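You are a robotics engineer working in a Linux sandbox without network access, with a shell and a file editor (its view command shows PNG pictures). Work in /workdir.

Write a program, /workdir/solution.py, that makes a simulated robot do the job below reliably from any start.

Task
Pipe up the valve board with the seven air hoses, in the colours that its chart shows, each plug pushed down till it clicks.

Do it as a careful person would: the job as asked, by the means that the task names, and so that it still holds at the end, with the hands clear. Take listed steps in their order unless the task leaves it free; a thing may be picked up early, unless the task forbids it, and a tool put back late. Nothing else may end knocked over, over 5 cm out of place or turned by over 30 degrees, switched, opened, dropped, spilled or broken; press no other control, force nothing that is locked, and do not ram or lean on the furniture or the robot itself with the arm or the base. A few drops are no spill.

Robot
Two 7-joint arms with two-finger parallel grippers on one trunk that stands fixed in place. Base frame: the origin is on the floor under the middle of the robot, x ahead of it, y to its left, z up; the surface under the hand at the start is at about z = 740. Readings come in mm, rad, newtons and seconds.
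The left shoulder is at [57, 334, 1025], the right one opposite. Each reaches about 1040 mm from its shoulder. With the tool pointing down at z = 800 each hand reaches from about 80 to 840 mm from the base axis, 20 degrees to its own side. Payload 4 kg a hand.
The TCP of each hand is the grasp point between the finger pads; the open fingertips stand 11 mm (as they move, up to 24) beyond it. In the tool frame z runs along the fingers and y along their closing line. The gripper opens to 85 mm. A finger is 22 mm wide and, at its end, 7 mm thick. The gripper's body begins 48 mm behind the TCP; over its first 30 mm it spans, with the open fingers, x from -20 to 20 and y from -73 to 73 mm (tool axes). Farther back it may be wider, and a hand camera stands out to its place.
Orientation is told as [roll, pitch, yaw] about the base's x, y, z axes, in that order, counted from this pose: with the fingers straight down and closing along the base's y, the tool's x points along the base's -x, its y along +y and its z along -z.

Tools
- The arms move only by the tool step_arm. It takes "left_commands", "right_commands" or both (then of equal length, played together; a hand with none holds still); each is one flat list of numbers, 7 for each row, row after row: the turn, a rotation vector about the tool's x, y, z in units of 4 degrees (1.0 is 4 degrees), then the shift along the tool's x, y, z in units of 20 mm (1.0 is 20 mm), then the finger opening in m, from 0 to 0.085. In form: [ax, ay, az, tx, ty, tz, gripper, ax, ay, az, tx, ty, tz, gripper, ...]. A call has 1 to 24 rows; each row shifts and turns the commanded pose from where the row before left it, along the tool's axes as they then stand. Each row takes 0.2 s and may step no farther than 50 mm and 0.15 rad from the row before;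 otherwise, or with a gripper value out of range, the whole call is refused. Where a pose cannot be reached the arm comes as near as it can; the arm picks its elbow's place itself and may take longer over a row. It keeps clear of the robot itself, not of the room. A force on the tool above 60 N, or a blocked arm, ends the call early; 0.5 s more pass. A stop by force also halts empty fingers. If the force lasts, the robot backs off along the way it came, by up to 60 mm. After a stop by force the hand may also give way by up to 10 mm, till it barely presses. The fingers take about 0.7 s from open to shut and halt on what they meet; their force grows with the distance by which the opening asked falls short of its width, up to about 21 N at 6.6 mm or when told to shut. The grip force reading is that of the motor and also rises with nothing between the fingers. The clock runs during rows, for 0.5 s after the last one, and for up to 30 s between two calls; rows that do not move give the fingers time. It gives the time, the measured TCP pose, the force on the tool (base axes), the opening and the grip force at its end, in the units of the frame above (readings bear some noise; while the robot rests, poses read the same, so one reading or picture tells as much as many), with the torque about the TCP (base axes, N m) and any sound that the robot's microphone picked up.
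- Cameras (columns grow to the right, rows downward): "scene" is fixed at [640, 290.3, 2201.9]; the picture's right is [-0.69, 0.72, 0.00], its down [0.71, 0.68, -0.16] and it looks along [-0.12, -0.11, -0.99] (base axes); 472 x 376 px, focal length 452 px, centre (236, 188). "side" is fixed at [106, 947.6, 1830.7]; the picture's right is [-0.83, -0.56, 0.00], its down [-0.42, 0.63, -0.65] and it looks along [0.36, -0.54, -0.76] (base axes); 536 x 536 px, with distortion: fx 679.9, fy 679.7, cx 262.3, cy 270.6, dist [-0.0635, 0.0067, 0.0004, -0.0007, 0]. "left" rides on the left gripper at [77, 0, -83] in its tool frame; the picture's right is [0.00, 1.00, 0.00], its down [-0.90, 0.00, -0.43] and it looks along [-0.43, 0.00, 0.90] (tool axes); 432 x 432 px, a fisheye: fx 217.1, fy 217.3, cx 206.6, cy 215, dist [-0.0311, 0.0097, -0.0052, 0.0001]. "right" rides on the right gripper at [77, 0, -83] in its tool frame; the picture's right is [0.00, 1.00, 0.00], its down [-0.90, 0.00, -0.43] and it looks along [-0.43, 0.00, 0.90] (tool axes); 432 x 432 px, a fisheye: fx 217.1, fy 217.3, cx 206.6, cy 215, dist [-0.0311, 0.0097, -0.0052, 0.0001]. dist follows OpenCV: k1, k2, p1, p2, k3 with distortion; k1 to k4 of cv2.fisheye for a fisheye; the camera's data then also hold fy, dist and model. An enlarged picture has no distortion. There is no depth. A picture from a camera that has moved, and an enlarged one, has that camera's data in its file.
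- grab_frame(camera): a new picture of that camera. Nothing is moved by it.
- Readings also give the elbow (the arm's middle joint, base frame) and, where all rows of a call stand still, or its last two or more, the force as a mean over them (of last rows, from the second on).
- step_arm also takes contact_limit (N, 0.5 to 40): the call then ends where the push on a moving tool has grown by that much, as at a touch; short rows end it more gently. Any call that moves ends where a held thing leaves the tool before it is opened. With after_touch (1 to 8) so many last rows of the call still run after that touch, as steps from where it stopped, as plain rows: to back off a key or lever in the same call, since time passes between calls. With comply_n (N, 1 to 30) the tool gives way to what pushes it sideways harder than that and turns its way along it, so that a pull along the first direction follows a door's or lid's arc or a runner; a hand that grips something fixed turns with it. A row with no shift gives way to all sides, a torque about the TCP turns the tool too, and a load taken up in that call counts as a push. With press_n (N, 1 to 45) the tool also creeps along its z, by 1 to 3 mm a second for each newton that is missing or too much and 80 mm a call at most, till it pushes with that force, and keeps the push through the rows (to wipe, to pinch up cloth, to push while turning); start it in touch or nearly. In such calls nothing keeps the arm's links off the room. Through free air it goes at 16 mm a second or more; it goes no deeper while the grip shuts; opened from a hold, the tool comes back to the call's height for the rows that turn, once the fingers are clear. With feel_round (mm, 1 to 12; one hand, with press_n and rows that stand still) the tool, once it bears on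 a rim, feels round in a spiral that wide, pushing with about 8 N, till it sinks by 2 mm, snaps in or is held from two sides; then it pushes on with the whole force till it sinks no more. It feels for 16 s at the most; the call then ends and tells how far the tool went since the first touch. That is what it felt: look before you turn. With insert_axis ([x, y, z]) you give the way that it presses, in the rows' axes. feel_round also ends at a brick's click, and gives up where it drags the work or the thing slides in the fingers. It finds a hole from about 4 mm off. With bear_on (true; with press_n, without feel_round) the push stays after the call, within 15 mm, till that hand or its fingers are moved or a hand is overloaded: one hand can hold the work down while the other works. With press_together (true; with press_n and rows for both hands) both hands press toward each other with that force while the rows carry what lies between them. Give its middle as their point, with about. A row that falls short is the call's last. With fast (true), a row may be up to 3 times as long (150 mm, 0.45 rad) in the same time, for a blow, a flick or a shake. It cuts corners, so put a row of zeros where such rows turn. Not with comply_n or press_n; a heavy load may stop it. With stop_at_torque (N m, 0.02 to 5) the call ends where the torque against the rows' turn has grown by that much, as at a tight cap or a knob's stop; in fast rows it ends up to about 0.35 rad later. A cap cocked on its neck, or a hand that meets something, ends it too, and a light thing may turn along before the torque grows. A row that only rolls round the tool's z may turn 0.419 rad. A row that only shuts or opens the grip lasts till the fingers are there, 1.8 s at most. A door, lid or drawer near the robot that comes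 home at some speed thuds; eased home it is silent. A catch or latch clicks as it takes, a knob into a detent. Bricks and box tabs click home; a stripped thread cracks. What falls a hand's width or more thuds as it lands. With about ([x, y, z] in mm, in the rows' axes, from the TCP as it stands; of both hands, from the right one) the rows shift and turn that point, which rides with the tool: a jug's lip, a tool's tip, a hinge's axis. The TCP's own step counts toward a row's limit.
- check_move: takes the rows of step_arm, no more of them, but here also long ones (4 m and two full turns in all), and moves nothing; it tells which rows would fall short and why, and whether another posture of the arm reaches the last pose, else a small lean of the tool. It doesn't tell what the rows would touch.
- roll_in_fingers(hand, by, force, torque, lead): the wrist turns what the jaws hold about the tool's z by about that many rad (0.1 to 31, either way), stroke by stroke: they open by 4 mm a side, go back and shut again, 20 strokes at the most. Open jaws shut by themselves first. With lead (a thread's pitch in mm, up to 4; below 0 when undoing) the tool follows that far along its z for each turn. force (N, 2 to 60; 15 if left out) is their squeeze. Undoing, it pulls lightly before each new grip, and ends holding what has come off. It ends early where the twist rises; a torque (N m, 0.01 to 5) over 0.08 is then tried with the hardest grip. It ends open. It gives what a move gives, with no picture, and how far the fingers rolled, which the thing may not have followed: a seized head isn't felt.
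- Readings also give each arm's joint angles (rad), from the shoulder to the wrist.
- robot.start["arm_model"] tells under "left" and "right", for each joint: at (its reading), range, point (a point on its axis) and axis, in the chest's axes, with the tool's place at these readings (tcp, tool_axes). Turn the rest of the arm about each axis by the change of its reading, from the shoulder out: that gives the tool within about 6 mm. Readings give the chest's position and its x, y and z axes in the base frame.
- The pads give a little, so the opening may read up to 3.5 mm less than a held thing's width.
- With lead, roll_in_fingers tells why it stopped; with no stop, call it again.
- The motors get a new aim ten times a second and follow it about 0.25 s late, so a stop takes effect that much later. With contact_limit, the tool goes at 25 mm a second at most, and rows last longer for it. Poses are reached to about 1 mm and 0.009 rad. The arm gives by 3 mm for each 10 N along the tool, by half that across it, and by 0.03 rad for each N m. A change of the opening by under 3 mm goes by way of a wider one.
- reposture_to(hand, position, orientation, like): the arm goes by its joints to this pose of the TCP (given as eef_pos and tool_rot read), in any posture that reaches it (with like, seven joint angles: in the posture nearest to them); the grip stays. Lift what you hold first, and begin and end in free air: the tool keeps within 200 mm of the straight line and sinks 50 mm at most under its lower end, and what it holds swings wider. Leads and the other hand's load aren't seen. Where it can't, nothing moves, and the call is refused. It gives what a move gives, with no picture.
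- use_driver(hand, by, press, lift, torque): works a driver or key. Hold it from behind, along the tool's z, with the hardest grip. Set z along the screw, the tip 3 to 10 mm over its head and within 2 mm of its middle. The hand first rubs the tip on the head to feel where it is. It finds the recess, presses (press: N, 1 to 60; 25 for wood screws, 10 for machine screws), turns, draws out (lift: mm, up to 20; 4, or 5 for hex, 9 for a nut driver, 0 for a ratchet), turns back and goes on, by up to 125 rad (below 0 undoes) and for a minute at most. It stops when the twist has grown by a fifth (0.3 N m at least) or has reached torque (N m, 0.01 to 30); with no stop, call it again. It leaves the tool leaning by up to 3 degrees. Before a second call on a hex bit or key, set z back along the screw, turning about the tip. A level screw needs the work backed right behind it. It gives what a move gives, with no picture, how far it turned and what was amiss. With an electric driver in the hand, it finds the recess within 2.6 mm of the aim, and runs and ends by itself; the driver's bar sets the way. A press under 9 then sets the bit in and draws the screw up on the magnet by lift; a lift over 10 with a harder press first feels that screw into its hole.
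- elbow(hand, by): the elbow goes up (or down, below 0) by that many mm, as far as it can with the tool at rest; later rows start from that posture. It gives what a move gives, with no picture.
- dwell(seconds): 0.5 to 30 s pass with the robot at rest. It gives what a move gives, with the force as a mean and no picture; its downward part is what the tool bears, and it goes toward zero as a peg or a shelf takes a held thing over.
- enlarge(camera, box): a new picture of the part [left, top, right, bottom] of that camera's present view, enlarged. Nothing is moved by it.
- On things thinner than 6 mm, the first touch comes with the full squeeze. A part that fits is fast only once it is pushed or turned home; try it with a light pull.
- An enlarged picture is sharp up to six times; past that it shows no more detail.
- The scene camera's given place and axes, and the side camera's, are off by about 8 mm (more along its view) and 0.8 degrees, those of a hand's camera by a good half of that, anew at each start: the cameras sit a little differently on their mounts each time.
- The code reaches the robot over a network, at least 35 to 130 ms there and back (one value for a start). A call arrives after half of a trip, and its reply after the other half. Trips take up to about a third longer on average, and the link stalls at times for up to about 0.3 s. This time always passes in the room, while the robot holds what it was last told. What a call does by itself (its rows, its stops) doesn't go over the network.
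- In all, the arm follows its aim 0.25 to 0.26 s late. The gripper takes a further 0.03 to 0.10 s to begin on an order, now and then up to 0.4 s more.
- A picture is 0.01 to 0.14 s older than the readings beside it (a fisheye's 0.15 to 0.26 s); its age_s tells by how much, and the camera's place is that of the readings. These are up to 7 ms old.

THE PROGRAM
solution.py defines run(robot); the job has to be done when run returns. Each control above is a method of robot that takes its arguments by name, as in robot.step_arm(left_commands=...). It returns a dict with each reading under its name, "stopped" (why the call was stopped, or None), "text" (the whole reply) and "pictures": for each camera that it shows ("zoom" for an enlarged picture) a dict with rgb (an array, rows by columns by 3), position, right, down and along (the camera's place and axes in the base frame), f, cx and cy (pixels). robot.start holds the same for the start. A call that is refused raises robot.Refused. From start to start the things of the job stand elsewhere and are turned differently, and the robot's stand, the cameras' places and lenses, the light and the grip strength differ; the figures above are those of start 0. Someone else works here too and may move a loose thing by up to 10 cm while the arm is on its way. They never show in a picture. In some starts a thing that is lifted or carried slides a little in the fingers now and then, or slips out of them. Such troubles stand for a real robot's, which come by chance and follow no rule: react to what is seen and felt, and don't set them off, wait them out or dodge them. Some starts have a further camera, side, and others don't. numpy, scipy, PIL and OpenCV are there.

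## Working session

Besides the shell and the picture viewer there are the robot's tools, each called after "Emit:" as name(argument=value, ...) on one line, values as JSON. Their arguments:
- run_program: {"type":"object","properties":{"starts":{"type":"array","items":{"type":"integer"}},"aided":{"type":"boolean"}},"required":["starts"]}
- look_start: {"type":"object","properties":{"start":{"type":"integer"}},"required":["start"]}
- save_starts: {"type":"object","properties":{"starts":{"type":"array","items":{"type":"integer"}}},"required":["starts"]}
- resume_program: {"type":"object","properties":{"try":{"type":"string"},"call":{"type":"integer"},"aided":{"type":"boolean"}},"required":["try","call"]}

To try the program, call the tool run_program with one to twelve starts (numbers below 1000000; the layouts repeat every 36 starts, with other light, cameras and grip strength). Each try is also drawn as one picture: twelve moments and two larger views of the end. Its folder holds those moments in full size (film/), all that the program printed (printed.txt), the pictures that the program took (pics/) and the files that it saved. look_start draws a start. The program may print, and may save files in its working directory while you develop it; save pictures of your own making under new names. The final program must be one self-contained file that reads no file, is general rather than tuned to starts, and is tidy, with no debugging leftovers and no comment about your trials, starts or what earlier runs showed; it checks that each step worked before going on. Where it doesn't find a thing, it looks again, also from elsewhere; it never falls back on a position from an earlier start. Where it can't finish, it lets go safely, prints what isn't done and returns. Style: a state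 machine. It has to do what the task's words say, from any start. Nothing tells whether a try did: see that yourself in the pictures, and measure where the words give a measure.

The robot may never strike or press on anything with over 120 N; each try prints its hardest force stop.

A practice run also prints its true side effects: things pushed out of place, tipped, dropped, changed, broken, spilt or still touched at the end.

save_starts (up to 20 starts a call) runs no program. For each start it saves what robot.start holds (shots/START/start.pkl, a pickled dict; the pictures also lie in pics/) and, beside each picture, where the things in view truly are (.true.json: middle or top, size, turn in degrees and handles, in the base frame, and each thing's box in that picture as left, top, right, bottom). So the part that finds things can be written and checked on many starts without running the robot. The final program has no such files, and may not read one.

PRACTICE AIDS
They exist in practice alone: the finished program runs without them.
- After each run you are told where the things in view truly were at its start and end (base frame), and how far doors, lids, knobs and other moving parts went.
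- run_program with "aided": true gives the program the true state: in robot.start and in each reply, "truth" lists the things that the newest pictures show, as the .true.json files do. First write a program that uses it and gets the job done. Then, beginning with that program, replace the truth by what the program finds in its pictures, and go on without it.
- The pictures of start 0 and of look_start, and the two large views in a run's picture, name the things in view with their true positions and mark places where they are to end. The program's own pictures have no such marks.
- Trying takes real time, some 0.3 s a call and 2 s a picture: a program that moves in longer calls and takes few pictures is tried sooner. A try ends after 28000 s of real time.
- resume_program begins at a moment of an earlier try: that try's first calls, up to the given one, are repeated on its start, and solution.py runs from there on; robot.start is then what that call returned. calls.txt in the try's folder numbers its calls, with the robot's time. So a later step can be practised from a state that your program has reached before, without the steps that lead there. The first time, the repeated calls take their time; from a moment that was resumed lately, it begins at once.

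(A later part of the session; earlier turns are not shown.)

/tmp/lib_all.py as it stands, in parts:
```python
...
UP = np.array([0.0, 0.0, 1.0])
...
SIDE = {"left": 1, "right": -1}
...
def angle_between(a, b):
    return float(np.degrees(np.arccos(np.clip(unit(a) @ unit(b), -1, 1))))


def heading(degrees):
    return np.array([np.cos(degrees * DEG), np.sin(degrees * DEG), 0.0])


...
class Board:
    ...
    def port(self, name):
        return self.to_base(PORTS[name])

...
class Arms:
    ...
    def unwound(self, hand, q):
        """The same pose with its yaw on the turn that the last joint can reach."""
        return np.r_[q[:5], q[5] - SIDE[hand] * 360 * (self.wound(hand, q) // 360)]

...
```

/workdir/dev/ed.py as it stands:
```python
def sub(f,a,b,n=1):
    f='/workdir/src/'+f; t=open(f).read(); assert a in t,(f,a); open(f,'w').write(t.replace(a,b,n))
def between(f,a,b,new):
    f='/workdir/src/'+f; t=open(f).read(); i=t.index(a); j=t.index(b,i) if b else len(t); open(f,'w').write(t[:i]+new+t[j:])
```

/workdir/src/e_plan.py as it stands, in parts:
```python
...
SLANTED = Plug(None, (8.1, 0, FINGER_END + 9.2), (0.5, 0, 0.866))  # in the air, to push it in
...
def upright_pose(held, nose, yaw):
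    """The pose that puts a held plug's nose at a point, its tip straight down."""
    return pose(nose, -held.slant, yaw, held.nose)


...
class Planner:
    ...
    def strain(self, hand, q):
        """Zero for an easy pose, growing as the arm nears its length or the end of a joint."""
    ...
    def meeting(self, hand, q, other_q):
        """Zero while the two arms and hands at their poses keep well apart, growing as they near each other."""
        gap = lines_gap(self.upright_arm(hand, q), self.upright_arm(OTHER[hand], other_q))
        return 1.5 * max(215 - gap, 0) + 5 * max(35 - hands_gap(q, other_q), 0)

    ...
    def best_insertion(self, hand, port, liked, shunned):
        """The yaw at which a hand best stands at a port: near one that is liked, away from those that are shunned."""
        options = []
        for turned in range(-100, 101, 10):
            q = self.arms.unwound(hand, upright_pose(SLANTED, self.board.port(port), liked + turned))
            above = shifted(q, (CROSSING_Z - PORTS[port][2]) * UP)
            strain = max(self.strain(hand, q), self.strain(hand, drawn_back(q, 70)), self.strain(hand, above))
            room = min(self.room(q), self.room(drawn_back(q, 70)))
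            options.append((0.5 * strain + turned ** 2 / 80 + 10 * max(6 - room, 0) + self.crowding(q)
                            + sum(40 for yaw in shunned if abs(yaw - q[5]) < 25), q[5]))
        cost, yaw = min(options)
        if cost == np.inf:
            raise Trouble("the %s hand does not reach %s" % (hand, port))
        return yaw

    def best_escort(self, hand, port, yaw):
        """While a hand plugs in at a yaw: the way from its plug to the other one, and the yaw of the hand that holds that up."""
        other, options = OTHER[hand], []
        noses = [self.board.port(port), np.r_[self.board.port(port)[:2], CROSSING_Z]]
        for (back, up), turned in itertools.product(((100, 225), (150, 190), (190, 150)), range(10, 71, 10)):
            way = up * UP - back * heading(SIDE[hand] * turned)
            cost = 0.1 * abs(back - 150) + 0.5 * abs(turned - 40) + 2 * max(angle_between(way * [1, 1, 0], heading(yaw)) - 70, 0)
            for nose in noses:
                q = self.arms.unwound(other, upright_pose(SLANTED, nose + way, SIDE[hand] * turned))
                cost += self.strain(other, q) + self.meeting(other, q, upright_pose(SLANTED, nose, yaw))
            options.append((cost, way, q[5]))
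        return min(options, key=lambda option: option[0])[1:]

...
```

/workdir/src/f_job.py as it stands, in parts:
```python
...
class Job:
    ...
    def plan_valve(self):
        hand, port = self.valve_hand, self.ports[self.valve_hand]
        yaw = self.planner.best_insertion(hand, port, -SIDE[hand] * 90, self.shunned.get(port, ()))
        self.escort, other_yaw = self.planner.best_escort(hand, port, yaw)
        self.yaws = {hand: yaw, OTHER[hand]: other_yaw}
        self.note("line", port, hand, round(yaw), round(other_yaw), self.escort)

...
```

```bash
cd /workdir && cat > /tmp/e.py <<'P'
from ed import *
sub('e_plan.py','q = self.arms.unwound(hand, upright_pose(SLANTED, self.board.port(port), liked + turned))','q = upright_pose(SLANTED, self.board.port(port), liked + turned)')
between('e_plan.py','        for (back, up), turned in','        return min(options, key=lambda option: option[0])[1:]','''        for (back, up), toward, turned in itertools.product(((100, 225), (150, 190), (190, 150)), (10, 25, 40), (0, 15, 30, 45)):
            way = up * UP - back * heading(SIDE[hand] * toward)
            cost = 0.1 * abs(back - 150) + turned ** 2 / 60 + 1.5 * max(angle_between(way * [1, 1, 0], heading(yaw)) - 50, 0)
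            for nose in noses:
                q = upright_pose(SLANTED, nose + way, SIDE[hand] * (toward - turned))
                cost += 0.3 * self.strain(other, q) + self.meeting(other, q, upright_pose(SLANTED, nose, yaw))
            options.append((cost, way, q[5]))
''')
sub('f_job.py','-SIDE[hand] * 90, self.shunned','SIDE[hand] * 270, self.shunned')
P
PYTHONPATH=dev python3 /tmp/e.py; cd dev; python3 fake.py 2,8 line cylinder | cut -c1-400
```

```text
    next_line line 2A left 290 10 [-115.  -96.  190.]
   2A bring_to_cylinder cylinder RAM OUT 1 -39
   2A next_line line 2B right -290 5 [-115.   96.  190.]
   2B bring_to_cylinder cylinder RAM BACK 17 -33
   2B next_line line 1B left 280 10 [-115.  -96.  190.]
   1B bring_to_cylinder cylinder SLIDE BACK 6 26
   1B next_line line 3A right -290 -10 [-115.   96.  190.]
   3A bring_to_cylinder cylinder CLAMP OUT 11 11
   3A next_line line 1A left 280 10 [-146. -122.  150.]
   1A bring_to_cylinder cylinder SLIDE OUT 10 50
   1A next_line line 3B right -280 -10 [-115.   96.  190.]
   3B bring_to_cylinder cylinder CLAMP BACK -8 -8
   3B next_line line P left 280 10 [-146. -122.  150.]
   P bring_to_cylinder cylinder AIR 20 0
All seven hoses are plugged in.
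2 [700.  64.] t701 cpu7 rep2 
    next_line line 2A left 270 -5 [-77. -64. 225.]
   2A bring_to_cylinder cylinder RAM OUT -39 -39
   2A next_line line 2B right -270 -10 [-77.  64. 225.]
   2B bring_to_cylinder cylinder RAM BACK 17 -33
   2B next_line line 1B left 270 10 [-77. -64. 225.]
   1B bring_to_cylinder cylinder SLIDE BACK -14 26
   1B next_line line 3A right -270 -10 [-115.   96.  190.]
   3A bring_to_cylinder cylinder CLAMP OUT 11 11
   3A next_line line 1A left 270 10 [-77. -64. 225.]
   1A bring_to_cylinder cylinder SLIDE OUT 0 50
   1A next_line line 3B right -270 -25 [-115.   96.  190.]
   3B bring_to_cylinder cylinder CLAMP BACK -8 -8
   3B next_line line P left 270 10 [-115.  -96.  190.]
   P bring_to_cylinder cylinder AIR 0 0
All seven hoses are plugged in.
8 [596. -32.] t695 cpu7 rep4 
```

```bash
cd /workdir && ls && wc -l src/*.py && cat build.sh && cat src/a_geometry.py src/d_arms.py
```

```text
__pycache__
build.sh
dev
old
pics
runs
shots
solution.py
src
start0
v
  170 src/a_geometry.py
   78 src/b_board.py
   79 src/c_held.py
  241 src/c_plugs.py
  259 src/d_arms.py
  214 src/e_plan.py
  460 src/f_job.py
 1501 total
#!/bin/bash
# build.sh [run_dir call]  -> development build, optionally resuming the job state saved at that call
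cd /workdir; cat src/[a-y]_*.py dev/hooks.py > solution.py
if [ -n "$1" ]; then python3 - "$1" "$2" <<'P'
import sys,pickle,base64,numpy as np
d='/workdir/runs/'+sys.argv[1]; S=[s for s in pickle.load(open(d+'/states.pkl','rb')) if s[0]==int(sys.argv[2])][0]
st=pickle.load(open(d+'/log.pkl','rb'))[0][2]; st={k:v for k,v in st.items() if k!='truth'}
st['pictures']={k:{**v,'rgb':np.zeros((432,432,0),np.uint8)} for k,v in st['pictures'].items() if k in('left','right','scene')}
t=open('solution.py').read().replace('#RESUME','RESUME=%r'%base64.b64encode(pickle.dumps((S[1],S[2],st)))); open('solution.py','w').write(t); print('resume at',S[1])
P
fi
[ -n "$3" ] && cat dev/$3.py >> solution.py
python3 -m py_compile solution.py && wc -l solution.py
import copy
import itertools

import cv2
import numpy as np
from scipy.optimize import least_squares
from scipy.spatial.transform import Rotation

DEG = np.pi / 180
UP = np.array([0.0, 0.0, 1.0])
HANDS = ("left", "right")
OTHER = {"left": "right", "right": "left"}
SIDE = {"left": 1, "right": -1}

# The chart, in the order of work: each line's valve port, its other port, its hose's colour, and the hand for the valve.
CHART = [("2A", "RAM OUT", "blue", "left"), ("2B", "RAM BACK", "white", "right"), ("1B", "SLIDE BACK", "white", "left"),
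         ("3A", "CLAMP OUT", "blue", "right"), ("1A", "SLIDE OUT", "blue", "left"), ("3B", "CLAMP BACK", "white", "right"),
         ("P", "AIR", "red", "left")]

# The board: x and y from port 2A (x toward the chart), z as in the base frame.
TABLE_Z = 740.0
PLATE_Z = 750.0
PLATE = (-245.0, 45.0, -185.0, 190.0)
PORTS = {"P": (0, 155, 789), "1A": (0, 100, 789), "1B": (0, 60, 789), "2A": (0, 0, 789),
         "2B": (0, -40, 789), "3A": (0, -100, 789), "3B": (0, -140, 789),
         "AIR": (-124, 155.3, 796.7), "RAM OUT": (-99, 80, 799), "RAM BACK": (-184, 80, 799),
         "SLIDE OUT": (-99, -20, 799), "SLIDE BACK": (-164, -20, 799),
         "CLAMP OUT": (-99, -120, 799), "CLAMP BACK": (-144, -120, 799)}
HOLE_R = 4.0
WALL_Y = -610.0

ELBOW_ROOM, WRIST_ROOM = 105.0, 85.0  # what their middles keep from the wall
ARM_ROOM = 170.0  # what the two arms' middles keep from each other
WRIST = 310.0  # from the TCP back to the wrist
UPPER_ARM, FOREARM = 421.0, 314.0
REACH = 726.0  # the longest way from shoulder to wrist

# The hand camera in the tool frame: its place and its right, down and along axes as columns.
CAMERA_AT = np.array([77.0, 0.0, -83.0])
CAMERA_AXES = np.array([[0, -0.9026, -0.4305], [1, 0, 0], [0, -0.4305, 0.9026]])


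def unit(v):
    v = np.asarray(v, float)
    return v / np.linalg.norm(v, axis=-1, keepdims=True)


def length(v):
    return float(np.linalg.norm(v))


def turn(vector):
    return Rotation.from_rotvec(vector).as_matrix()


def turn_vector(matrix):
    return Rotation.from_matrix(matrix).as_rotvec()


def angle_between(a, b):
    return float(np.degrees(np.arccos(np.clip(unit(a) @ unit(b), -1, 1))))


def heading(degrees):
    return np.array([np.cos(degrees * DEG), np.sin(degrees * DEG), 0.0])


def azimuth(v):
    return float(np.degrees(np.arctan2(v[1], v[0])))


def tool_axes(angles):
    """The tool's axes for [roll, pitch, yaw] in degrees."""
    return Rotation.from_euler("xyz", angles, degrees=True).as_matrix() * [-1, 1, -1]


def pose(point, pitch, yaw, tool_point=(0, 0, 0), roll=0.0):
    """The pose [x, y, z, roll, pitch, yaw] that brings a point of the tool to a point of the room."""
    angles = [roll, pitch, yaw]
    return np.r_[np.asarray(point, float) - tool_axes(angles) @ tool_point, angles]


def shifted(q, by):
    return q + np.r_[by, 0, 0, 0]


def wrist(q):
    return q[:3] - WRIST * tool_axes(q[3:])[:, 2]


class Board:
    """Where the valve board lies."""

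    def __init__(self, x, y, yaw, z=0.0):
        self.origin = np.array([x, y, z], float)
        self.yaw = yaw
        self.axes = turn(UP * yaw * DEG)

    def to_base(self, points):
        return np.asarray(points, float) @ self.axes.T + self.origin

    def to_board(self, points):
        return (np.asarray(points, float) - self.origin) @ self.axes

    def port(self, name):
        return self.to_base(PORTS[name])

    def covers(self, points):
        x, y, _ = np.moveaxis(self.to_board(points), -1, 0)
        return (x > PLATE[0]) & (x < PLATE[1]) & (y > PLATE[2]) & (y < PLATE[3])

    def floor(self, points):
        """The height of the table or the plate under points."""
        return np.where(self.covers(points), PLATE_Z, TABLE_Z)


class View:
    """A hand camera's picture with the tool pose that it was taken from."""

    def __init__(self, picture, tcp, mount=(CAMERA_AT, CAMERA_AXES)):
        self.picture = picture
        self.rgb = picture["rgb"]
        self.f = picture["f"]
        self.focal = np.array([picture["f"], picture.get("fy", picture["f"])])
        self.centre = np.array([picture["cx"], picture["cy"]])
        self.fisheye = picture.get("model") == "fisheye"
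        self.tcp = np.asarray(tcp, float)
        self.tool = np.column_stack([picture[k] for k in ("right", "down", "along")]) @ CAMERA_AXES.T
        self.position = self.tcp + self.tool @ mount[0]
        self.axes = self.tool @ mount[1]

    def mounted(self, mount):
        return View(self.picture, self.tcp, mount)

    def project(self, points):
        d = (np.asarray(points, float) - self.position) @ self.axes
        if not self.fisheye:
            return self.centre + self.focal * d[..., :2] / np.maximum(d[..., 2:], 1e-3)
        r = np.maximum(np.hypot(d[..., 0], d[..., 1]), 1e-9)
        t = np.minimum(np.arctan2(r, d[..., 2]), 1.5)
        bent = t * np.polyval(np.r_[self.picture["dist"][::-1], 1], t * t)
        return self.centre + self.focal * d[..., :2] * (bent / r)[..., None]

    def shows(self, pixels, margin=2):
        height, width = self.rgb.shape[:2]
        inside = np.all((pixels >= margin) & (pixels <= np.array([width, height]) - 1 - margin), axis=-1)
        if self.fisheye:
            inside &= np.linalg.norm(pixels - self.centre, axis=-1) < 0.5 * width
        return inside

    def past_fingers(self, points):
        """Whether points are seen clear of the hand's own fingers."""
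        d = (points - self.position) @ self.tool
        return d[..., 0] > -0.57 * d[..., 2]

    def in_tool_frame(self):
        view = copy.copy(self)
        view.position, view.axes = (self.position - self.tcp) @ self.tool, self.tool.T @ self.axes
        return view

    def sample(self, image, pixels):
        """Values of an image of this view at an array (rows, columns, 2) of pixel places."""
        places = (pixels - 0.5).astype(np.float32)
        return cv2.remap(image, places[..., 0], places[..., 1], cv2.INTER_LINEAR, borderMode=cv2.BORDER_REPLICATE)


def level_grid(low, high, z, cell):
    """Points of a level plane; rows run along x and columns along y."""
    x, y = np.meshgrid(np.arange(low[0], high[0], cell), np.arange(low[1], high[1], cell), indexing="ij")
    return np.dstack([x, y, np.full_like(x, z, dtype=float)])


class Trouble(Exception):
    """A step did not work."""


def arm_line(shoulder, elbow, wrist_point, tcp):
    corners = shoulder, elbow, wrist_point, (wrist_point + tcp) / 2
    return np.vstack([np.linspace(a, b, 6) for a, b in zip(corners, corners[1:])])


def lines_gap(a, b):
    return float(np.linalg.norm(a[..., :, None, :] - b[..., None, :, :], axis=-1).min())


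class Linkage:
    """One arm's joints, to tell ahead what rows will do to them."""

    def __init__(self, start, hand):
        model, chest, axes = start["arm_model"][hand], np.array(start["chest position"]), np.array(start["chest axes"])
        self.zero, self.limits = np.array(model["at"]), np.array(model["range"])
        self.points = chest + np.vstack([model["point"], model["tcp"]]) @ axes
        self.axes = np.vstack([model["axis"], model["tool_axes"]]) @ axes

    def placed(self, joints):
        """Points on the seven joints and the TCP; the joints' axes and the tool's."""
        points, axes = self.points.copy(), self.axes.copy()
        for i, change in enumerate(joints - self.zero):
            rotation = turn(axes[i] * change)
            points[i:] = (points[i:] - points[i]) @ rotation.T + points[i]
            axes[i:] = axes[i:] @ rotation.T
        return points, axes

    def follow(self, joints, q, swing=0.0):
        """The joints after the least change that reaches a near pose, the elbow swung left by about so many rad."""
        for step in range(3):
            points, axes = self.placed(joints)
            rates = np.r_[np.cross(axes[:7], points[7] - points[:7]).T / 1000, axes[:7].T]
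            miss = np.r_[(q[:3] - points[7]) / 1000, turn_vector(tool_axes(q[3:]) @ axes[7:])]
            joints = joints + rates.T @ np.linalg.solve(rates @ rates.T + 1e-4 * np.eye(6), miss)
            if swing and step == 0:
                idle = np.linalg.svd(rates)[2][-1]
                joints = joints + idle * swing / ((idle[:3] @ axes[:3]) @ unit(points[1] - points[5]))
        return joints

    def sweep(self, joints, track):
        """Along a track: points on the arm's middle line at each row, and by how many rad a joint passes its range."""
        lines, beyond = [], -np.inf
        for q in track:
            joints = self.follow(joints, q)
            beyond = max(beyond, np.max(np.maximum(self.limits[:, 0] - joints, joints - self.limits[:, 1])))
            points = self.placed(joints)[0]
            lines.append(arm_line(points[1], points[3], points[5], points[7]))
        return np.array(lines), beyond


class Arms:
    """Moves the two hands through poses [x, y, z, roll, pitch, yaw], with the yaw counted on past a half turn."""

    def __init__(self, robot):
        self.robot = robot
        self.reading = robot.start
        self.aim = {hand: np.zeros(6) for hand in HANDS}
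        self.grip = {hand: 85.0 for hand in HANDS}
        self.mount = {hand: (CAMERA_AT, CAMERA_AXES) for hand in HANDS}
        self.linkage = {hand: Linkage(robot.start, hand) for hand in HANDS}
        self.shoulder = {hand: self.linkage[hand].points[1] for hand in HANDS}
        self.heard = ""
        self.wall_y = -np.inf
        for hand in HANDS:
            self.take_bearings(hand)

    def note(self, *words):
        pass

    def take_bearings(self, hand):
        """Takes the measured pose as the aim, its yaw on the turn that the last joint stands in."""
        q = self.measured(hand)
        self.aim[hand][5] = self.bearing(hand, q) + SIDE[hand] * (180 - self.reading[hand + "_joint angles"][6] / DEG)
        self.aim[hand] = self.measured(hand)

    def bearing(self, hand, q):
        return azimuth(wrist(q) - self.shoulder[hand])

    def wound(self, hand, q):
        """How far into its turn the last joint stands at a pose: it goes from 5 to 355 degrees."""
        return SIDE[hand] * (q[5] - self.bearing(hand, q))

    def unwound(self, hand, q):
        """The same pose with its yaw on the turn that the last joint can reach."""
        return np.r_[q[:5], q[5] - SIDE[hand] * 360 * (self.wound(hand, q) // 360)]

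    def measured(self, hand):
        q = np.r_[self.reading[hand + "_eef_pos"], np.degrees(self.reading[hand + "_tool_rot"])]
        q[5] += 360 * np.round((self.aim[hand][5] - q[5]) / 360)
        return q

    def point(self, hand, tool_point):
        q = self.measured(hand)
        return q[:3] + tool_axes(q[3:]) @ tool_point

    def opening(self, hand):
        return self.reading[hand + "_opening"]

    def force(self, hand):
        return np.array(self.reading[hand + "_wrist_force"])

    def tracks(self, ways, speed):
        """Rows of poses along the hands' waypoints, which they pass together, easing in and out."""
        ways = {hand: np.vstack([self.aim[hand], way]) for hand, way in ways.items()}
        rows = {}
        for hand, way in ways.items():
            step = np.diff(way, axis=0)
            turned = np.hypot(np.abs(step[:, 3]) + np.abs(step[:, 5]), step[:, 4])
            rows[hand] = np.maximum(np.linalg.norm(step[:, :3], axis=1) / (0.2 * speed), turned / 8)
        marks = np.r_[0, np.cumsum(np.max(list(rows.values()), axis=0) + 1e-6)]
        longest = marks[-1]
        pace = np.ones(int(np.ceil(longest + (1.1 if longest > 2 else 0))))
        if longest > 2:
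            pace[[0, -1]] = 0.5, 0.4
        share = np.cumsum(pace) / pace.sum()
        return {hand: np.column_stack([np.interp(share * longest, marks, column) for column in way.T])
                for hand, way in ways.items()}

    def commands(self, tracks):
        commands = {}
        for hand, track in tracks.items():
            rows = []
            for a, b in zip(np.vstack([self.aim[hand], track]), track):
                axes = tool_axes(a[3:])
                rows += [*turn_vector(axes.T @ tool_axes(b[3:])) / (4 * DEG), *(b[:3] - a[:3]) @ axes / 20, self.grip[hand] / 1000]
            commands[hand + "_commands"] = [float(value) for value in rows]
        return commands

    def move(self, speed=230.0, options=None, **ways):
        """Follows the waypoints; tells whether the hands got to their ends."""
        tracks = self.tracks(ways, speed)
        self.heard = ""
        for first in range(0, len(next(iter(tracks.values()))), 24):
            part = {hand: track[first:first + 24] for hand, track in tracks.items()}
            try:
                self.reading = self.robot.step_arm(**self.commands(part), **(options or {}))
            except self.robot.Refused as refusal:
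                raise Trouble("a move was refused: %s" % refusal)
            self.heard += " ".join(line for line in self.reading["text"].splitlines() if "heard" in line)
            cut_short = bool(self.reading["stopped"]) or "out of reach" in self.reading["text"]
            for hand, track in part.items():
                self.aim[hand] = track[-1]
                if cut_short:
                    self.take_bearings(hand)
            if cut_short:
                return False
        return True

    def go(self, speed=230.0, options=None, **ways):
        if not self.move(speed, options, **ways):
            raise Trouble("a hand was stopped on its way: " + (self.reading["stopped"] or "out of reach"))

    def settle(self, hand, q, within=0.6):
        """Steps off what a move has left between the tool and a pose."""
        for _ in range(2):
            miss = self.measured(hand) - q
            if length(miss[:3]) < within and length(miss[3:]) < 0.6:
                break
            self.aim[hand] = self.measured(hand)
            self.go(**{hand: q})

    def feel_down(self, hand, force, radius):
        """Presses the tool straight down and feels round for a hole."""
        down = -UP @ tool_axes(self.aim[hand][3:])
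        self.move(options={"press_n": force, "feel_round": radius, "insert_axis": down.tolist()}, **{hand: self.aim[hand]})
        self.take_bearings(hand)

    def set_grip(self, hand, opening):
        self.grip[hand] = opening
        self.move(**{hand: self.aim[hand]})

    def route(self, hand, target, height):
        """Waypoints that rise to a height, cross over, nearly upright where the hand turns far, and come down."""
        start, end = self.aim[hand].copy(), target.copy()
        rise = np.clip(length((end - start)[:2]) * 2, 0, None)
        top = min(height, max(start[2], end[2]) + rise)
        start[2], end[2] = max(start[2], top), max(end[2], top)
        share = np.linspace(0, 1, 11)
        way = start + share[:, None] * (end - start)
        if abs(end[5] - start[5]) > 60:
            limit = 20 + 70 * np.clip(np.abs(share - 0.5) * 5 - 1.5, 0, 1)
            way[:, 4] = np.clip(way[:, 4], -limit, limit)
            way[:, 5] = start[5] + np.clip(share * 1.3 - 0.15, 0, 1) * (end[5] - start[5])
        return [self.drawn_in(hand, q) for q in way] + [target]

    def joints(self, hand):
        return np.array(self.reading[hand + "_joint angles"])

    def reposture(self, hand, q, like=None):
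        """Goes to a pose by the joints, into the posture nearest to a given one, or else with the elbow up."""
        if like is None:
            bearing = self.bearing(hand, q)
            last = np.clip(180 - SIDE[hand] * (q[5] - bearing), -165, 165) * DEG
            like = np.array([-SIDE[hand] * bearing * DEG, 0.5, 0.0, 1.5, 0.0, 1.2, last])
        self.reading = self.robot.reposture_to(hand=hand, position=q[:3].tolist(), like=like.tolist(),
                                               orientation=(((q[3:] + 180) % 360 - 180) * DEG).tolist())
        self.take_bearings(hand)

    def raise_elbow(self, hand, q):
        """Where an arm's joints have wandered far from its plain posture, brings it back to that at a pose."""
        angles = self.joints(hand)
        if min(angles[1], angles[3], angles[5]) < 0 or not -1.3 < SIDE[hand] * angles[2] < 0.5 or abs(angles[4]) > 2:
            try:
                self.reposture(hand, q)
            except self.robot.Refused:
                self.note("refused", hand, angles)

    def prepare(self, ways):
        """Swings the elbows first where ways would take one to the wall or the other arm, or a joint to its end."""
        tracks = self.tracks(ways, 300)
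        for hand, track in tracks.items():
            linkage, other = self.linkage[hand], OTHER[hand]
            other_lines = self.linkage[other].sweep(self.joints(other), tracks.get(other, [self.aim[other]]))[0]

            def excess(joints):
                lines, beyond = linkage.sweep(joints, track)
                return (max(300 * (beyond + 0.04), 0) + 2 * max(self.wall_y + ELBOW_ROOM - lines[..., 1].min(), 0)
                        + 0.5 * max(ARM_ROOM - lines_gap(lines, other_lines), 0))

            options = [(excess(self.joints(hand)), [])]
            for swing in (0.2, -0.2) if options[0][0] > 3 else ():
                postures = [self.joints(hand)]
                while len(postures) < 7 and (len(postures) < 3 or options[-1][0] < options[-2][0]):
                    postures.append(linkage.follow(postures[-1], self.aim[hand], swing))
                    options.append((excess(postures[-1]) + 2 + len(postures), postures[:0:-2][::-1]))
            if options[0][0] > 3: self.note("elbow", hand, np.array([o[0] for o in options]))
            q = self.aim[hand]
            for posture in min(options, key=lambda option: option[0])[1]:
                self.reposture(hand, q, posture)

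    def look(self, hand, point=None, half=50):
        """The hand camera's whole picture, or the enlarged part of it round a point."""
        if point is None:
            picture = self.robot.grab_frame(camera=hand)["pictures"][hand]
        else:
            whole = View(self.robot.start["pictures"][hand], np.zeros(3))
            q = self.measured(hand)
            whole.position, whole.axes = self.point(hand, self.mount[hand][0]), tool_axes(q[3:]) @ self.mount[hand][1]
            u, v = np.clip(whole.project(point), half, np.array(whole.rgb.shape[1::-1]) - half).astype(int).tolist()
            picture = self.robot.enlarge(camera=hand, box=[u - half, v - half, u + half, v + half])["pictures"]["zoom"]
        return View(picture, self.reading[hand + "_eef_pos"], self.mount[hand])

    def stretch(self, hand, q):
        """Distance from shoulder to wrist at a pose."""
        return length(wrist(q) - self.shoulder[hand])

    def drawn_in(self, hand, q):
        """The pose, shifted off the wall and toward the shoulder as far as the wrist's size and the arm's length ask."""
        q = shifted(q, [0, max(self.wall_y + WRIST_ROOM - wrist(q)[1], 0), 0])
        toward = unit((self.shoulder[hand] - q[:3]) * [1, 1, 0])
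        while self.stretch(hand, q) > REACH - 8 and length((self.shoulder[hand] - q[:3])[:2]) > 200:
            q = shifted(q, 5 * toward)
        return q
```

```bash
cd /workdir && cat src/e_plan.py
```

```text
# Ways to hold a plug, as its place in the tool frame.
FINGER_END = 24.0
BY_BODY = Plug(None, (14, 0, FINGER_END - 6), (1, 0, 0))  # from above, to lift it off the table
SLANTED = Plug(None, (8.1, 0, FINGER_END + 9.2), (0.5, 0, 0.866))  # in the air, to push it in
STANDING_Z = TABLE_Z + TIP_LENGTH  # the nose of a plug that hangs from its hose and stands on its tip
SLACK = 10.0  # how far the hose is let down after the tip has touched
CLEAR_LIFT = 45.0  # from there up till the plug hangs clear of the things on the table
SHEDDING_LIFT = 195.0  # and till a hose that was lifted along has slid off
CROSSING_Z = 970.0  # a plug's nose on its way over the hoses that are plugged in

# The hand in the tool frame: the corners of its half-open fingertips, and balls as x, y, z and radius.
FINGER_CORNERS = np.array([(x, y, FINGER_END) for x in (-11, 11) for y in (-17, 17)])
HAND_BALLS = np.array([(0, 9, 12, 10), (0, -9, 12, 10), (0, 20, -12, 13), (0, -20, -12, 13), (0, 30, -38, 16),
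                       (0, -30, -38, 16), (0, 25, -65, 24), (0, -25, -65, 24), (0, 0, -105, 44), (77, 0, -90, 20),
                       (-45, 0, -120, 18), (0, 0, -160, 48), (60, 25, -180, 25), (60, -25, -180, 25),
                       (0, 0, -230, 48), (0, 0, -310, 62)], float)

# What stands about, as boxes in the board's frame: the valves, the air block and cylinders, the bin, the tools, the wall.
BOXES = np.array([[(-30, -165, 700), (45, 180, 790)], [(-147, 132, 700), (-101, 178, 797)],
                  [(-225, 65, 700), (-85, 95, 799)], [(-205, -35, 700), (-85, -5, 799)],
                  [(-185, -135, 700), (-85, -105, 799)], [(115, 400, 700), (400, 700, 875)],
                  [(105, -700, 700), (400, -230, 860)], [(-900, -900, 0), (400, WALL_Y, 3000)]], float)


def hand_balls(q):
    return q[:3] + HAND_BALLS[:, :3] @ tool_axes(q[3:]).T


def hands_gap(a, b):
    """The least distance between two hands at their poses."""
    distances = np.linalg.norm(hand_balls(a)[:, None] - hand_balls(b), axis=2)
    return float((distances - HAND_BALLS[:, 3] - HAND_BALLS[:, 3:]).min())


def drawn_back(q, by):
    return shifted(q, -by * tool_axes(q[3:])[:, 2])


def viewing_pose(q):
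    """From where a hand looks at a hanging plug that it is to take at a pose."""
    return shifted(drawn_back(q, 75), -25 * heading(q[5]))


def upright_pose(held, nose, yaw):
    """The pose that puts a held plug's nose at a point, its tip straight down."""
    return pose(nose, -held.slant, yaw, held.nose)


def dangling(held, q):
    """The plug at the other end of the hose, where it hangs from a plug that a hand holds at a pose."""
    plug, dips = held.from_tool(q), (-90, -45, 0, 40, 90)
    behind, below = np.interp(plug.dip, dips, (0, 45, 70, 70, 44)), np.interp(plug.dip, dips, (408, 395, 366, 336, 311))
    return Plug(plug.colour, plug.at(-11.5) + np.sign(held.slant) * behind * heading(q[5]) - below * UP, -UP)


class Planner:
    """Chooses poses that the arms reach and that keep the hands clear of the things on the table."""

    def __init__(self, arms, board):
        self.arms = arms
        self.board = board
        self.seated = set()
        self.chart_edge = {1: 60.0, -1: 60.0}

    def note_chart(self, view, side):
        """Notes how near the chart's foot comes to the hoses on one side of the board."""
        spots = level_grid((30, min(205 * side, 360 * side)), (170, max(205 * side, 360 * side)), TABLE_Z, 2.0)
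        light = view.sample(likeness(view.rgb, "white"), view.project(self.board.to_base(spots))) > 0.4
        wide = cv2.morphologyEx(light.astype(np.uint8), cv2.MORPH_OPEN, np.ones((10, 10), np.uint8)) > 0
        self.chart_edge[side] = float(np.clip(spots[wide][:, 0].min(initial=150), 50, 150))

    def room(self, q):
        """The least distance from the hand at a pose to anything but the table and the hoses."""
        centres = self.board.to_board(hand_balls(q))
        boxes = np.array([*BOXES, *(np.add(PORTS[port], [(-6, -6, 0), (6, 6, 45)]) for port in self.seated)])
        outside = np.maximum(np.maximum(boxes[:, 0] - centres[:, None], centres[:, None] - boxes[:, 1]), 0)
        gaps = np.linalg.norm(outside, axis=2).min(axis=1)
        x, y, z = centres.T
        edge = np.where(np.abs(y) < 200, 60, np.where(y > 0, self.chart_edge[1], self.chart_edge[-1]))
        chart = np.max([0.87 * (edge - x) + 0.5 * (z - TABLE_Z), np.abs(y) - 360, z - 1010], axis=0)
        return float((np.minimum(gaps, chart) - HAND_BALLS[:, 3]).min())

    def crowding(self, q):
        """How deep the hand at a pose reaches into the arches of the hoses that are plugged in."""
        angles = np.linspace(0.3, np.pi - 0.3, 9)[:, None]
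        arches = [np.add(PORTS[a], np.subtract(PORTS[b], PORTS[a]) * (1 - np.cos(angles)) / 2) + UP * (35 + 70 * np.sin(angles))
                  for a, b, _, _ in CHART if a in self.seated and b in self.seated]
        centres = self.board.to_board(hand_balls(q))
        return sum(max(20 - (np.linalg.norm(arch[:, None] - centres, axis=2) - HAND_BALLS[:, 3]).min(), 0) for arch in arches)

    def strain(self, hand, q):
        """Zero for an easy pose, growing as the arm nears its length or the end of a joint."""
        to_wrist = wrist(q) - self.arms.shoulder[hand]
        span, wound = length(to_wrist), self.arms.wound(hand, q)
        if not 300 < span < REACH or not 8 < wound < 352:
            return np.inf
        bend = np.arccos((span ** 2 + FOREARM ** 2 - UPPER_ARM ** 2) / (2 * FOREARM * span))
        rise = np.arcsin(to_wrist[2] / span) - bend
        folded = angle_between(heading(azimuth(to_wrist)) * np.cos(rise) + UP * np.sin(rise), tool_axes(q[3:])[:, 2])
        if folded > 112:
            return np.inf
        steep = np.arcsin(to_wrist[2] / span) + np.arcsin(FOREARM * np.sin(bend) / UPPER_ARM)
        return (max(span - 660, 0) + max(400 - span, 0) + 3 * max(abs(wound - 180) - 150, 0) + 3 * max(folded - 95, 0)
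                + 3 * max(25 - folded, 0) + 8 * max(steep / DEG - 74, 0))

    def upright_arm(self, hand, q):
        """Points along the middle of an arm at a pose, with its elbow up."""
        shoulder, end = self.arms.shoulder[hand], wrist(q)
        span, way = min(length(end - shoulder), REACH), unit(end - shoulder)
        along = (span ** 2 + UPPER_ARM ** 2 - FOREARM ** 2) / (2 * span)
        elbow = shoulder + along * way + np.sqrt(max(UPPER_ARM ** 2 - along ** 2, 0)) * unit(UP - way * way[2])
        return arm_line(shoulder, elbow, end, q[:3])

    def meeting(self, hand, q, other_q):
        """Zero while the two arms and hands at their poses keep well apart, growing as they near each other."""
        gap = lines_gap(self.upright_arm(hand, q), self.upright_arm(OTHER[hand], other_q))
        return 1.5 * max(215 - gap, 0) + 5 * max(35 - hands_gap(q, other_q), 0)

    def grasp_pose(self, hand, plug, grasp, roll=0.0):
        """The pose in which a hand has a lying plug in a grasp from above."""
        way = np.sign(grasp.slant)
        askew = np.clip(plug.dip, -10, 24)
        q = pose(plug.nose, -way * (plug.dip - askew), azimuth(-way * plug.axis), grasp.nose + [0.08 * abs(askew), 0, 0], roll)
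        corners = q[:3] + FINGER_CORNERS @ tool_axes(q[3:]).T
        q[2] += max(np.max(self.board.floor(corners) + 0.8 - corners[:, 2]), 0)
        q = self.arms.unwound(hand, q)
        wound = self.arms.wound(hand, q)
        q[5] += SIDE[hand] * (np.clip(wound, 14, 346) - wound)
        return q

    def best_grasp(self, hand, plug, grasp):
        """The cost and the roll of the best way to take a lying plug in a grasp."""
        options = []
        for roll in (0, 5, -5, 10, -10, 14, -14):
            q = self.grasp_pose(hand, plug, grasp, roll)
            room = self.room(q)
            cost = 0.5 * self.strain(hand, shifted(q, 25 * UP)) + 4 * abs(roll) + 5 * max(12 - room, 0)
            options.append((cost if room > -3 else np.inf, roll))
        return min(options)

    def best_insertion(self, hand, port, liked, shunned):
        """The yaw at which a hand best stands at a port: near one that is liked, away from those that are shunned."""
        options = []
        for turned in range(-100, 101, 10):
            q = upright_pose(SLANTED, self.board.port(port), liked + turned)
            above = shifted(q, (CROSSING_Z - PORTS[port][2]) * UP)
            strain = max(self.strain(hand, q), self.strain(hand, drawn_back(q, 70)), self.strain(hand, above))
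            room = min(self.room(q), self.room(drawn_back(q, 70)))
            options.append((0.5 * strain + turned ** 2 / 80 + 10 * max(6 - room, 0) + self.crowding(q)
                            + sum(40 for yaw in shunned if abs(yaw - q[5]) < 25), q[5]))
        cost, yaw = min(options)
        if cost == np.inf:
            raise Trouble("the %s hand does not reach %s" % (hand, port))
        return yaw

    def best_escort(self, hand, port, yaw):
        """While a hand plugs in at a yaw: the way from its plug to the other one, and the yaw of the hand that holds that up."""
        other, options = OTHER[hand], []
        noses = [self.board.port(port), np.r_[self.board.port(port)[:2], CROSSING_Z]]
        for (back, up), toward, turned in itertools.product(((100, 225), (150, 190), (190, 150)), (10, 25, 40), (0, 15, 30, 45)):
            way = up * UP - back * heading(SIDE[hand] * toward)
            cost = 0.1 * abs(back - 150) + turned ** 2 / 60 + 1.5 * max(angle_between(way * [1, 1, 0], heading(yaw)) - 50, 0)
            for nose in noses:
                q = upright_pose(SLANTED, nose + way, SIDE[hand] * (toward - turned))
                cost += 0.3 * self.strain(other, q) + self.meeting(other, q, upright_pose(SLANTED, nose, yaw))
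            options.append((cost, way, q[5]))
        return min(options, key=lambda option: option[0])[1:]

    def raised_poses(self, hand, held, nose, yaw):
        """Ways to hold a plug up so that the other one stands at a point."""
        if held.slant < 60:
            stances = [(-held.slant + lean, yaw) for lean in (0, 15)]
        else:
            bearing = azimuth(nose - self.arms.shoulder[hand])
            stances = [(pitch, bearing + SIDE[hand] * wound) for pitch in (15, 35, 55) for wound in (110, 145)]
        poses = [pose(np.zeros(3), *stance) for stance in stances]
        return [shifted(q, nose - SLACK * UP - dangling(held, q).nose) for q in poses]

    def best_hang(self, holder, held, yaws, near, shunned):
        """The holder's pose and the taker's yaw for taking a plug that hangs over the bare table."""
        taker, options = OTHER[holder], []
        for x, y in itertools.product(range(-220, -19, 40), (-290, -245, 245, 290)):
            nose = self.board.to_base([x, y, STANDING_Z])
            place = 0.2 * abs(x + 140) + 0.3 * length((nose - near)[:2])
            place += sum(80 for spot in shunned if length(spot - nose) < 50)
            for turned in (0, -25, 25, -50, 50):
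                take = upright_pose(SLANTED, nose, yaws[taker] + turned)
                ready = viewing_pose(take)
                cost = place + 0.5 * abs(turned) + max(self.strain(taker, take), self.strain(taker, ready))
                for raised in self.raised_poses(holder, held, nose, yaws[holder] + turned) if cost < np.inf else ():
                    top = shifted(raised, (SHEDDING_LIFT if held.slant > 60 else CLEAR_LIFT) * UP)
                    options.append((cost + self.strain(holder, raised) + 0.3 * self.strain(holder, top), raised, take, ready))
        best = (np.inf, None, None)
        for cost, raised, take, ready in sorted(options, key=lambda option: option[0]):
            if cost < best[0]:
                cost += (10 * max(15 - self.room(take), 0) + 10 * max(40 - self.room(raised), 0) + self.crowding(take)
                         + max(self.meeting(holder, raised, take), self.meeting(holder, raised, ready)))
                best = min(best, (cost, raised, take[5]), key=lambda option: option[0])
        if best[1] is None:
            raise Trouble("there is no place where both hands reach the hose")
        return best[1:]


def taking_pose(plug, yaw):
    """The pose near a yaw that has a standing plug in the slanted grasp, leaning with it as far as the table allows."""
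    ahead, aside = heading(yaw), heading(yaw + 90)
    lean = np.clip(np.arctan2(plug.axis @ ahead, -plug.axis[2]) / DEG, -12, 9)
    roll = np.clip(np.arcsin(plug.axis @ aside), -0.2, 0.2)
    axes = turn(ahead * roll) @ tool_axes([0, -SLANTED.slant - lean, yaw])
    angles = Rotation.from_matrix(axes * [-1, 1, -1]).as_euler("xyz", degrees=True)
    angles[2] += 360 * np.round((yaw - angles[2]) / 360)
    return np.r_[plug.at(-10) - axes @ SLANTED.at(-10), angles]
```

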